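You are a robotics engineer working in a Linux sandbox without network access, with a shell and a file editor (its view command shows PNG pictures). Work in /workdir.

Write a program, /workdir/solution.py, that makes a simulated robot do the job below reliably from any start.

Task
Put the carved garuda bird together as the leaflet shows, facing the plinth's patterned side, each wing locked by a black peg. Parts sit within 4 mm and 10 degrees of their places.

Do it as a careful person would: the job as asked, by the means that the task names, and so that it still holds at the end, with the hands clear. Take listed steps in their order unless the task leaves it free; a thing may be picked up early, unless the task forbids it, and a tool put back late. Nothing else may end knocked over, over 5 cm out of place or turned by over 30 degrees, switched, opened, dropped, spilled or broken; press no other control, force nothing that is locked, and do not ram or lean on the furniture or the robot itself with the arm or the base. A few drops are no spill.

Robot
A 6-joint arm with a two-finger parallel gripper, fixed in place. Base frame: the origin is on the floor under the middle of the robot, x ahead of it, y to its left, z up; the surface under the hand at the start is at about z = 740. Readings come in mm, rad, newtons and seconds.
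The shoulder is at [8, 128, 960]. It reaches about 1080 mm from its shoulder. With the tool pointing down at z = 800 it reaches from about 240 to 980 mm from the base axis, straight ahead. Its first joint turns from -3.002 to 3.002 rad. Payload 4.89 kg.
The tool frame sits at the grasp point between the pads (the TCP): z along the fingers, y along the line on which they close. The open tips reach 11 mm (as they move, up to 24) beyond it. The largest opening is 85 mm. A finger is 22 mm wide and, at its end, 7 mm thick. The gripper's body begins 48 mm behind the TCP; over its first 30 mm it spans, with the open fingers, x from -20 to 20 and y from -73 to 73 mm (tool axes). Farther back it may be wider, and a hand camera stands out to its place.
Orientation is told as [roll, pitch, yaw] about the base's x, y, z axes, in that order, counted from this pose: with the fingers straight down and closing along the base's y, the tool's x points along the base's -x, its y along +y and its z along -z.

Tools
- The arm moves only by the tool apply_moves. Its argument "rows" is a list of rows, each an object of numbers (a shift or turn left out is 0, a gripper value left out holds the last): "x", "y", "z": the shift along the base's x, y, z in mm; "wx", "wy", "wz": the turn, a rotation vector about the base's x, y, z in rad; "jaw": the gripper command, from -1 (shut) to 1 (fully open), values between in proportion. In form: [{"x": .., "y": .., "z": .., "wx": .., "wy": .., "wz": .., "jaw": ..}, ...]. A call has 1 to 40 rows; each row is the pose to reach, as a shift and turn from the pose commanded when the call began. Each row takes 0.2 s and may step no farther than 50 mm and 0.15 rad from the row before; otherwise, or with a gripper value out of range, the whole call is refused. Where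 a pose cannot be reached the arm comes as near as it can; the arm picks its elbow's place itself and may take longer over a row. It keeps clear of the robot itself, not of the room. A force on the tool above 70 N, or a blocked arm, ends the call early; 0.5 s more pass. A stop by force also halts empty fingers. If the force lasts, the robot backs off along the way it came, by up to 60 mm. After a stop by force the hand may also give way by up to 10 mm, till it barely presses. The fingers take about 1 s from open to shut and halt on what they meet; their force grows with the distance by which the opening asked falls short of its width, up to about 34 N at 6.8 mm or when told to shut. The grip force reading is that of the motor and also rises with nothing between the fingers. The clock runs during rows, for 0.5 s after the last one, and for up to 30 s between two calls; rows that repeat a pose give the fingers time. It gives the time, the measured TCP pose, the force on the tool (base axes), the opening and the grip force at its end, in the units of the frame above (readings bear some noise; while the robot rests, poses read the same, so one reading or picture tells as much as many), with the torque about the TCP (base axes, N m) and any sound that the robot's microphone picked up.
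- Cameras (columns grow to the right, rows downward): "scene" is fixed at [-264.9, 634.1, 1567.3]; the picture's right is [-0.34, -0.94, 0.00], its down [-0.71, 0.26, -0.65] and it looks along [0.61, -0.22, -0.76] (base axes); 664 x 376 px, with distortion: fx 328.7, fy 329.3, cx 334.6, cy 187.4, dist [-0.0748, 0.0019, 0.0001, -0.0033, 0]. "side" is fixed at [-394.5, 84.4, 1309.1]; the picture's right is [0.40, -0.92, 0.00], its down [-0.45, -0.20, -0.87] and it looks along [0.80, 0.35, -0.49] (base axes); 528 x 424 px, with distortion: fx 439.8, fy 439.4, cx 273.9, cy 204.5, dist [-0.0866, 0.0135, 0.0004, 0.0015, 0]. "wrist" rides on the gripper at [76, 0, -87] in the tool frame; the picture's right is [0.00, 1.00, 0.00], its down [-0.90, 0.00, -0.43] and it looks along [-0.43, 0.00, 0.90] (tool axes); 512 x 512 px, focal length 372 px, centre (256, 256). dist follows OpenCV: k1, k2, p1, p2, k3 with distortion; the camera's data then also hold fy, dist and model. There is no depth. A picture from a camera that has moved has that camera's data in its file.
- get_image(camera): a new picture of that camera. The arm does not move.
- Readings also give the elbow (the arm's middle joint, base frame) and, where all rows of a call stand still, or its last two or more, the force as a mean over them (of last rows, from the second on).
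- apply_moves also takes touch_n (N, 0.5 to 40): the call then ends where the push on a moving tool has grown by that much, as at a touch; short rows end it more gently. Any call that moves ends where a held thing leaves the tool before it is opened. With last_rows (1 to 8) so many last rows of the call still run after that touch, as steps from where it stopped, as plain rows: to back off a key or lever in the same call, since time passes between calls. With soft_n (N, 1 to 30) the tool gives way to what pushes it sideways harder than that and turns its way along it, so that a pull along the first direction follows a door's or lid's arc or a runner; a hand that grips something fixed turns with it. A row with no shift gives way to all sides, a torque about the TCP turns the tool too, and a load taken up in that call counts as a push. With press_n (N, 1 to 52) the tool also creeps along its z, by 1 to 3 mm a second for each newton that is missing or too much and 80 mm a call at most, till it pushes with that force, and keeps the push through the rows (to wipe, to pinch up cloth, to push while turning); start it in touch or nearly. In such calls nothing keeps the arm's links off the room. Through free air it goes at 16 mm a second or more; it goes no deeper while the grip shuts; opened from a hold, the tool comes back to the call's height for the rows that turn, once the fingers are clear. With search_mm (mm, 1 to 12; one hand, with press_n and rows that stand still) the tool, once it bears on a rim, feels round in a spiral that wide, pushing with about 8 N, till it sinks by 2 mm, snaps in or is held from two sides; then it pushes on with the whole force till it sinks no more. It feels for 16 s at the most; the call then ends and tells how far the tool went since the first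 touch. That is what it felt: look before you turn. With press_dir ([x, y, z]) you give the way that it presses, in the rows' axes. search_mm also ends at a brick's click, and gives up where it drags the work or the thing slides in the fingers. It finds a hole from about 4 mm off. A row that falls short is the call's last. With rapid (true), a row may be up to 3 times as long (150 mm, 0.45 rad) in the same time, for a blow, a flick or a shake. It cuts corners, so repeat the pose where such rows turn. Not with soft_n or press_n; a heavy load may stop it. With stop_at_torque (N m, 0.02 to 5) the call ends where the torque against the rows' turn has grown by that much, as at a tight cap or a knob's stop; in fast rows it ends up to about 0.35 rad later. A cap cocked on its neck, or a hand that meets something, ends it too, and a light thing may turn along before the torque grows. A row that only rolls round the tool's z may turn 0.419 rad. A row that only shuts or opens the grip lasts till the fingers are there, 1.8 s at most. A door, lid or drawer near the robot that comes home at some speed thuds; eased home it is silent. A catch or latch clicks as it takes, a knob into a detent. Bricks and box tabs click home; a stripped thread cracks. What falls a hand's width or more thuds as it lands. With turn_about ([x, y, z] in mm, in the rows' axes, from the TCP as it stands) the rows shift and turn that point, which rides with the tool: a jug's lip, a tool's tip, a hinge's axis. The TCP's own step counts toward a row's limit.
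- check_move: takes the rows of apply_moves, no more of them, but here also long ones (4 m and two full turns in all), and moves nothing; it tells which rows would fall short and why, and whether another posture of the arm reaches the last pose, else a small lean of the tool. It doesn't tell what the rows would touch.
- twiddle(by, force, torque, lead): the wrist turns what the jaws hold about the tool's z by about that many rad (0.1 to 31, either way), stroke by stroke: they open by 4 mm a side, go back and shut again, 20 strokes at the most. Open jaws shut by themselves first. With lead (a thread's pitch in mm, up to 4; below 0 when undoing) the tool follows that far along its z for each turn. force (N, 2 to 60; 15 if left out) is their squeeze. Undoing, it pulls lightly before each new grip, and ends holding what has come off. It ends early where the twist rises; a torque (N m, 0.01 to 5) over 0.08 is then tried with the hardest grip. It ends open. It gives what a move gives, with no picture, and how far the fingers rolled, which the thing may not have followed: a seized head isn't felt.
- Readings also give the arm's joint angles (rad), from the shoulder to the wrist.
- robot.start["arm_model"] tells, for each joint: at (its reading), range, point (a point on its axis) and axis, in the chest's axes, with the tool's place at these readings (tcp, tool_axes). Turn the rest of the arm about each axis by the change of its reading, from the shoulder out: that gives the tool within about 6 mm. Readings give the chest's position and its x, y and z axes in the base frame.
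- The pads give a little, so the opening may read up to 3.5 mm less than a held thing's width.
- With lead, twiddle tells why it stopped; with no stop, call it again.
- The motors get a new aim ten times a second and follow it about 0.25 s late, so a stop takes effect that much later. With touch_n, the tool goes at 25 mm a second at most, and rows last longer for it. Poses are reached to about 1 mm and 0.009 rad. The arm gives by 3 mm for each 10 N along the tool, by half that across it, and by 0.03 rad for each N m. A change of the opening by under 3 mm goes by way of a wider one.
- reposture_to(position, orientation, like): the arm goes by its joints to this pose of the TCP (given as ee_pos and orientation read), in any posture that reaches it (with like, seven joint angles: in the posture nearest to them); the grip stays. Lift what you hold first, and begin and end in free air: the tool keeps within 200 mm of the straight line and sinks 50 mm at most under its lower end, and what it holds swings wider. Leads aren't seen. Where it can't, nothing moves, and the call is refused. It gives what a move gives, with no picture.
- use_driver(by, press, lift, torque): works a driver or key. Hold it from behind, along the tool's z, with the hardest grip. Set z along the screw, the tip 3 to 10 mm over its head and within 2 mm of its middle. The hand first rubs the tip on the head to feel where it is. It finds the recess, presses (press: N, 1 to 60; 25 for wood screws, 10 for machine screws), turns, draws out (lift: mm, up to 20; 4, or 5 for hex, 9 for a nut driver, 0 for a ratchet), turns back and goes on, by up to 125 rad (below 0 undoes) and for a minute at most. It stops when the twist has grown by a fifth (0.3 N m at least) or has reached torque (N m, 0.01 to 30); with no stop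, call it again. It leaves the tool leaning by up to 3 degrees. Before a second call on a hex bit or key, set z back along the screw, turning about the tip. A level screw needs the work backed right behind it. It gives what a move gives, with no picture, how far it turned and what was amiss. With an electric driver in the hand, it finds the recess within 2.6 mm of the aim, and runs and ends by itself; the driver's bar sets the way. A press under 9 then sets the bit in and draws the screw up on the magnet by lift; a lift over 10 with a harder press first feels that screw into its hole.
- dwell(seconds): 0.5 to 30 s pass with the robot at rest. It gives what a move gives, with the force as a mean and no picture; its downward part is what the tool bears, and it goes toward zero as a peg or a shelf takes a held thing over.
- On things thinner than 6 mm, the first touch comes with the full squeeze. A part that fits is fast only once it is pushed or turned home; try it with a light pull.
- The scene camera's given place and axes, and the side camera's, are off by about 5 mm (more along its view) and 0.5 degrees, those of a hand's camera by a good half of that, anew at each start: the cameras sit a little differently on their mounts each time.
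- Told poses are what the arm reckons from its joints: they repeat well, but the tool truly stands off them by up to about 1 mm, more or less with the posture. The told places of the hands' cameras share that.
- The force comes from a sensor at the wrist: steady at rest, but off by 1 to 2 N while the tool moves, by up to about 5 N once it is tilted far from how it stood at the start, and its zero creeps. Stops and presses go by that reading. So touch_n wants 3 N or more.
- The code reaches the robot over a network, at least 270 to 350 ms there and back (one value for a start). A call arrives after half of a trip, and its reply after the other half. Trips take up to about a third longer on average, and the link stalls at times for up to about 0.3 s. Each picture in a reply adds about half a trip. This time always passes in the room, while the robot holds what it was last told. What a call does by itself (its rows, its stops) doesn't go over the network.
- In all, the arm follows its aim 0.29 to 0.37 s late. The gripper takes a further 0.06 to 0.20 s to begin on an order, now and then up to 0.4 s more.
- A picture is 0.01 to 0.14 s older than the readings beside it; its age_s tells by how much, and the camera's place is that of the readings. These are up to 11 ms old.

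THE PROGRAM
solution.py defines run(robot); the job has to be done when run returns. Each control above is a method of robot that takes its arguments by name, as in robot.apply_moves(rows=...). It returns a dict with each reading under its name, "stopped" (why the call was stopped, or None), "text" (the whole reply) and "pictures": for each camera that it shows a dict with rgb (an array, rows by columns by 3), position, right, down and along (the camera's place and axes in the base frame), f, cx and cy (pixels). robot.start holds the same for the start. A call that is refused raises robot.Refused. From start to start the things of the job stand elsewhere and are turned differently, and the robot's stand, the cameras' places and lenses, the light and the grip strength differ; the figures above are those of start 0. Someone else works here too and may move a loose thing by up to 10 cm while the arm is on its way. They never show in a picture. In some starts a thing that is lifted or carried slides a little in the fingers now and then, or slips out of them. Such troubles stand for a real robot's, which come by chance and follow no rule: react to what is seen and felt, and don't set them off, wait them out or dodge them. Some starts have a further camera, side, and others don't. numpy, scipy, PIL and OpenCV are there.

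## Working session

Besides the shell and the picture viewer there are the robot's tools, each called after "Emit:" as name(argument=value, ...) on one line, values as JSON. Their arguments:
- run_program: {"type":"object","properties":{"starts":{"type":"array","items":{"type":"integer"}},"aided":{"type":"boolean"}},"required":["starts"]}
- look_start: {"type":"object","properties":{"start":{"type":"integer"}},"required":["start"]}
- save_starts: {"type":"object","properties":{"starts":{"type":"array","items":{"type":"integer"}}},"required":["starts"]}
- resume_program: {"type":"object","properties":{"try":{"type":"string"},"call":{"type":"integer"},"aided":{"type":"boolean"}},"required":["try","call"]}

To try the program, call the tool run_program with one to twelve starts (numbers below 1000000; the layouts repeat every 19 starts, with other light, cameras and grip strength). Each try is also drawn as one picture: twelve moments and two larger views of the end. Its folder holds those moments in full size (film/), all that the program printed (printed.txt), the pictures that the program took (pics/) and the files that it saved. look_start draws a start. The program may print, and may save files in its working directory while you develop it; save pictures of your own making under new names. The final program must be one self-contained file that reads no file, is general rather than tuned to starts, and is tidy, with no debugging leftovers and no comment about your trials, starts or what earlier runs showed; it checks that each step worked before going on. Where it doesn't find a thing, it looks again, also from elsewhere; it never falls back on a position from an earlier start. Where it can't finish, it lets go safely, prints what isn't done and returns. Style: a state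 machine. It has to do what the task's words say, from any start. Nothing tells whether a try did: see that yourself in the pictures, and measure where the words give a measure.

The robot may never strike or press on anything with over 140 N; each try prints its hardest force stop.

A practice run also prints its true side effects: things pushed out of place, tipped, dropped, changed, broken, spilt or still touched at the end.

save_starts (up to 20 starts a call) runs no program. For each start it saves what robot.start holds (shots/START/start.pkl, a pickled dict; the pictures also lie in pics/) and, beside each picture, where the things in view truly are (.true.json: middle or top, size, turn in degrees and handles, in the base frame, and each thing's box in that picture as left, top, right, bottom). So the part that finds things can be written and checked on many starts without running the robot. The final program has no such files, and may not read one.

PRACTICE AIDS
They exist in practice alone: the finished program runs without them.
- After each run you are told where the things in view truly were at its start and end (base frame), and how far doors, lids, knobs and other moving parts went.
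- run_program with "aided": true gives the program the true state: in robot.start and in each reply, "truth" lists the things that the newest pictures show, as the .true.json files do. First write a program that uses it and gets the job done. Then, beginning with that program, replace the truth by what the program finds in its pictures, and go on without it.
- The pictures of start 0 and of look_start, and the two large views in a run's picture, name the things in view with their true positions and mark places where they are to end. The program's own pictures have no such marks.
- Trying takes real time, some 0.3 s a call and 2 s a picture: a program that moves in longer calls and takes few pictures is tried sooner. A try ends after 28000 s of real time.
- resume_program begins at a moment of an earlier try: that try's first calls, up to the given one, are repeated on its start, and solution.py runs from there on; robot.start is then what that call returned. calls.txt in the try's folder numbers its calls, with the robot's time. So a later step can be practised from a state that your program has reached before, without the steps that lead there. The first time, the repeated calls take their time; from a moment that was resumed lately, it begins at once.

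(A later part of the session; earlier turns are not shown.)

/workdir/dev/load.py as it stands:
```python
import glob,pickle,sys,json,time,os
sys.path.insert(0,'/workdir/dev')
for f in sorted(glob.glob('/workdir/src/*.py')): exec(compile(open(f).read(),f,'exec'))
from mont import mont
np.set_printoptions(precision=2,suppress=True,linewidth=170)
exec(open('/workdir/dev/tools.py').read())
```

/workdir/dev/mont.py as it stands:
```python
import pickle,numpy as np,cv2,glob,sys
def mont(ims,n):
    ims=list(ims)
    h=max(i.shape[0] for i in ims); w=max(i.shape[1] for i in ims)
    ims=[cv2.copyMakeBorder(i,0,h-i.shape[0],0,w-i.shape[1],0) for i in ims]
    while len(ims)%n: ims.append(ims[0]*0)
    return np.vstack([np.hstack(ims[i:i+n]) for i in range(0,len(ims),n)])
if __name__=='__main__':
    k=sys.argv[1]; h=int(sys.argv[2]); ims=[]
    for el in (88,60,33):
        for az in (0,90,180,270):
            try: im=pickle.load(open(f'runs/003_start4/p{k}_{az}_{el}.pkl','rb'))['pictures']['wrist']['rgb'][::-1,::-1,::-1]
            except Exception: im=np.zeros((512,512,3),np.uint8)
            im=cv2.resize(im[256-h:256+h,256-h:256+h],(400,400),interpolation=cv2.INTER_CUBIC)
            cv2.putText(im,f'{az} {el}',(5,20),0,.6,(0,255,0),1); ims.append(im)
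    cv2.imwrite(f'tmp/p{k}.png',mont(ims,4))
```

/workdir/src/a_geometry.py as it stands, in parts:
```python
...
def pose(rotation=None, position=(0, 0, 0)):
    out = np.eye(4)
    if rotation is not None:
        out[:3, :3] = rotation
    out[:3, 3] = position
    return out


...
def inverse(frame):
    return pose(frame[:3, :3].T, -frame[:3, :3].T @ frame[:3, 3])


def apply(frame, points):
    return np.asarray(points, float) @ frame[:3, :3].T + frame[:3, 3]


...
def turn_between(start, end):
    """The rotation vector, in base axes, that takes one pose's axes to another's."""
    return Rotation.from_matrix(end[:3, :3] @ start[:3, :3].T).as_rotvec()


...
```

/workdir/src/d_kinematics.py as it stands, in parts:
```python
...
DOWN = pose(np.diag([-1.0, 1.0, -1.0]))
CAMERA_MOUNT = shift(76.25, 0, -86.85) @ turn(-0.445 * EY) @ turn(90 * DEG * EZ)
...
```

View /workdir/tmp/r.png

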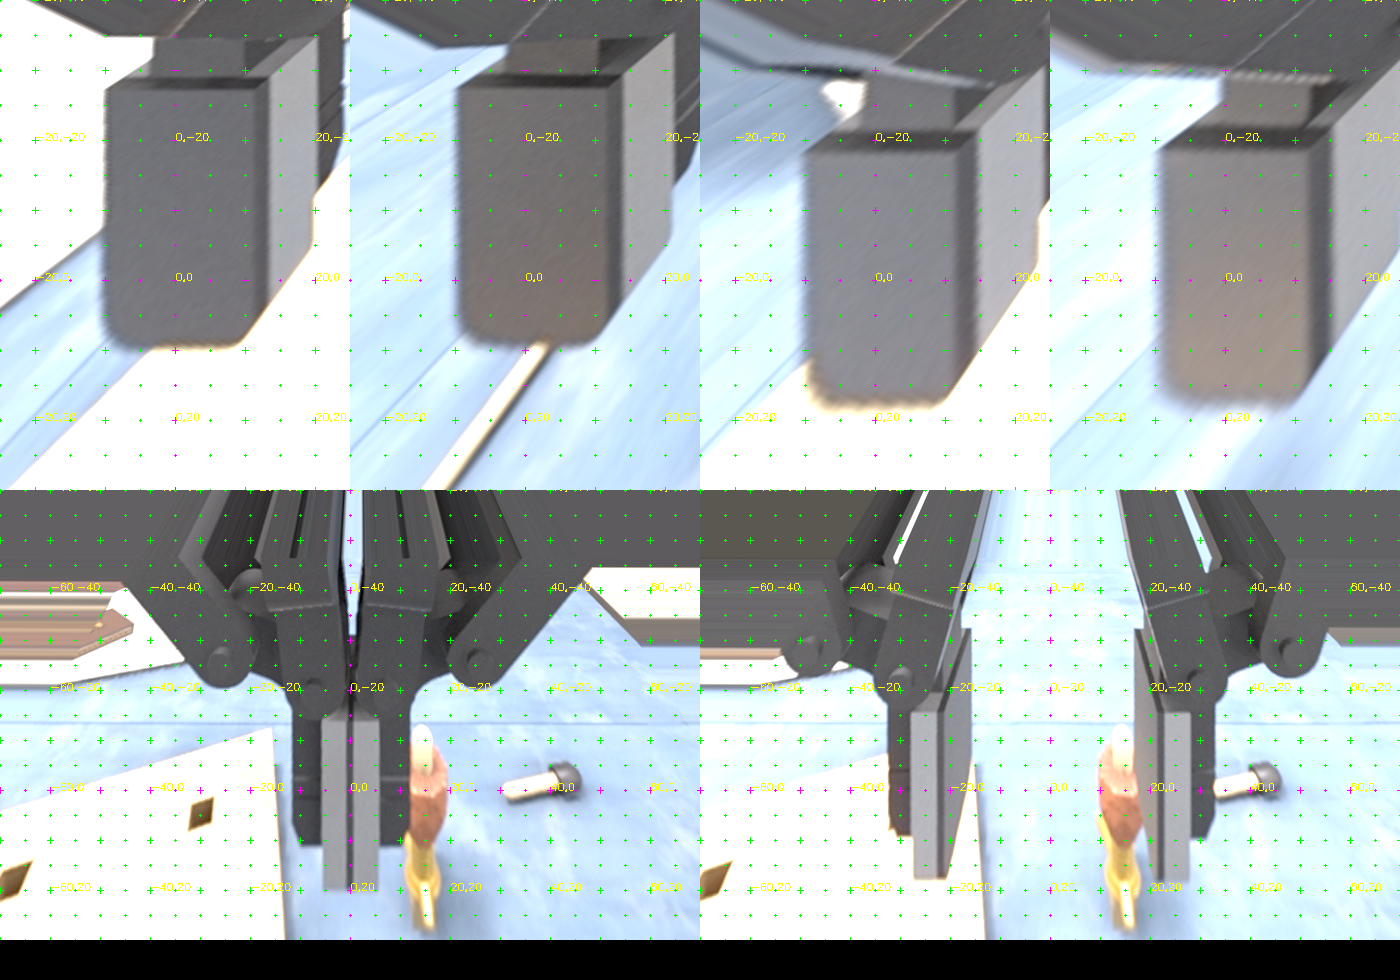

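```bash
cd /workdir && cat > dev/t8.py <<'EOF'
exec(open('/workdir/dev/load.py').read())
C=[]
def proj(p,P):
    K=np.array([[p['f'],0,p['cx']],[0,p.get('fy',p['f']),p['cy']],[0,0,1]]); L=(np.atleast_2d(P)-p['position'])@np.c_[p['right'],p['down'],p['along']]
    return cv2.projectPoints(L,np.zeros(3),np.zeros(3),K,np.array(p.get('dist',[0]*5),float))[0][:,0],L[:,2]
for s in range(19):
    d=pickle.load(open(f'shots/{s}/start.pkl','rb')); T=pose(Rotation.from_euler('xyz',d['orientation']).as_matrix(),d['ee_pos'])@DOWN
    w=d['pictures']['wrist']; M=inverse(T@CAMERA_MOUNT)@pose(np.c_[w['right'],w['down'],w['along']],w['position'])
    if s<6: print(M[:3,3],turn_between(np.eye(4),M)*1000)
    for k in ('scene','side'):
        p=d['pictures'][k]; uv,z=proj(p,apply(T,[(20,0,-130)]))
        if (uv[0]>50).all() and uv[0,0]<p['rgb'].shape[1]-50: C.append((z[0]/p['f'],s,k,uv[0],p,T))
out=[]
for r,s,k,uv,p,T in sorted(C,key=lambda c:c[0])[:8]:
    h=int(210/r); im=cv2.resize(cv2.getRectSubPix(p['rgb'],(2*h,2*h),tuple(uv)),(400,400),interpolation=cv2.INTER_CUBIC); im=(255*(im/255)**.6).astype(np.uint8)[:,:,::-1].copy()
    for q in proj(p,apply(T,[(76,0,-87),(0,0,0),(0,0,-242)]))[0]: cv2.circle(im,tuple(((q-uv+h)*200/h).astype(int)),2,(0,0,255),-1)
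    out.append(im)
cv2.imwrite('tmp/r.png',mont(out,4))
EOF
python3 dev/t8.py
```

```text
[-0.8  -0.2   0.13] [0.37 1.31 0.72]
[ 0.4   0.38 -0.04] [2.09 1.38 0.89]
[-0.6  -0.07 -0.2 ] [-0.13 -0.06 -1.18]
[-0.1  -0.52 -0.36] [-2.04 -0.15 -0.07]
[ 0.2  -0.65 -0.14] [-1.07  0.81  0.82]
[0.5  0.34 0.11] [ 1.66 -0.79 -0.75]
```

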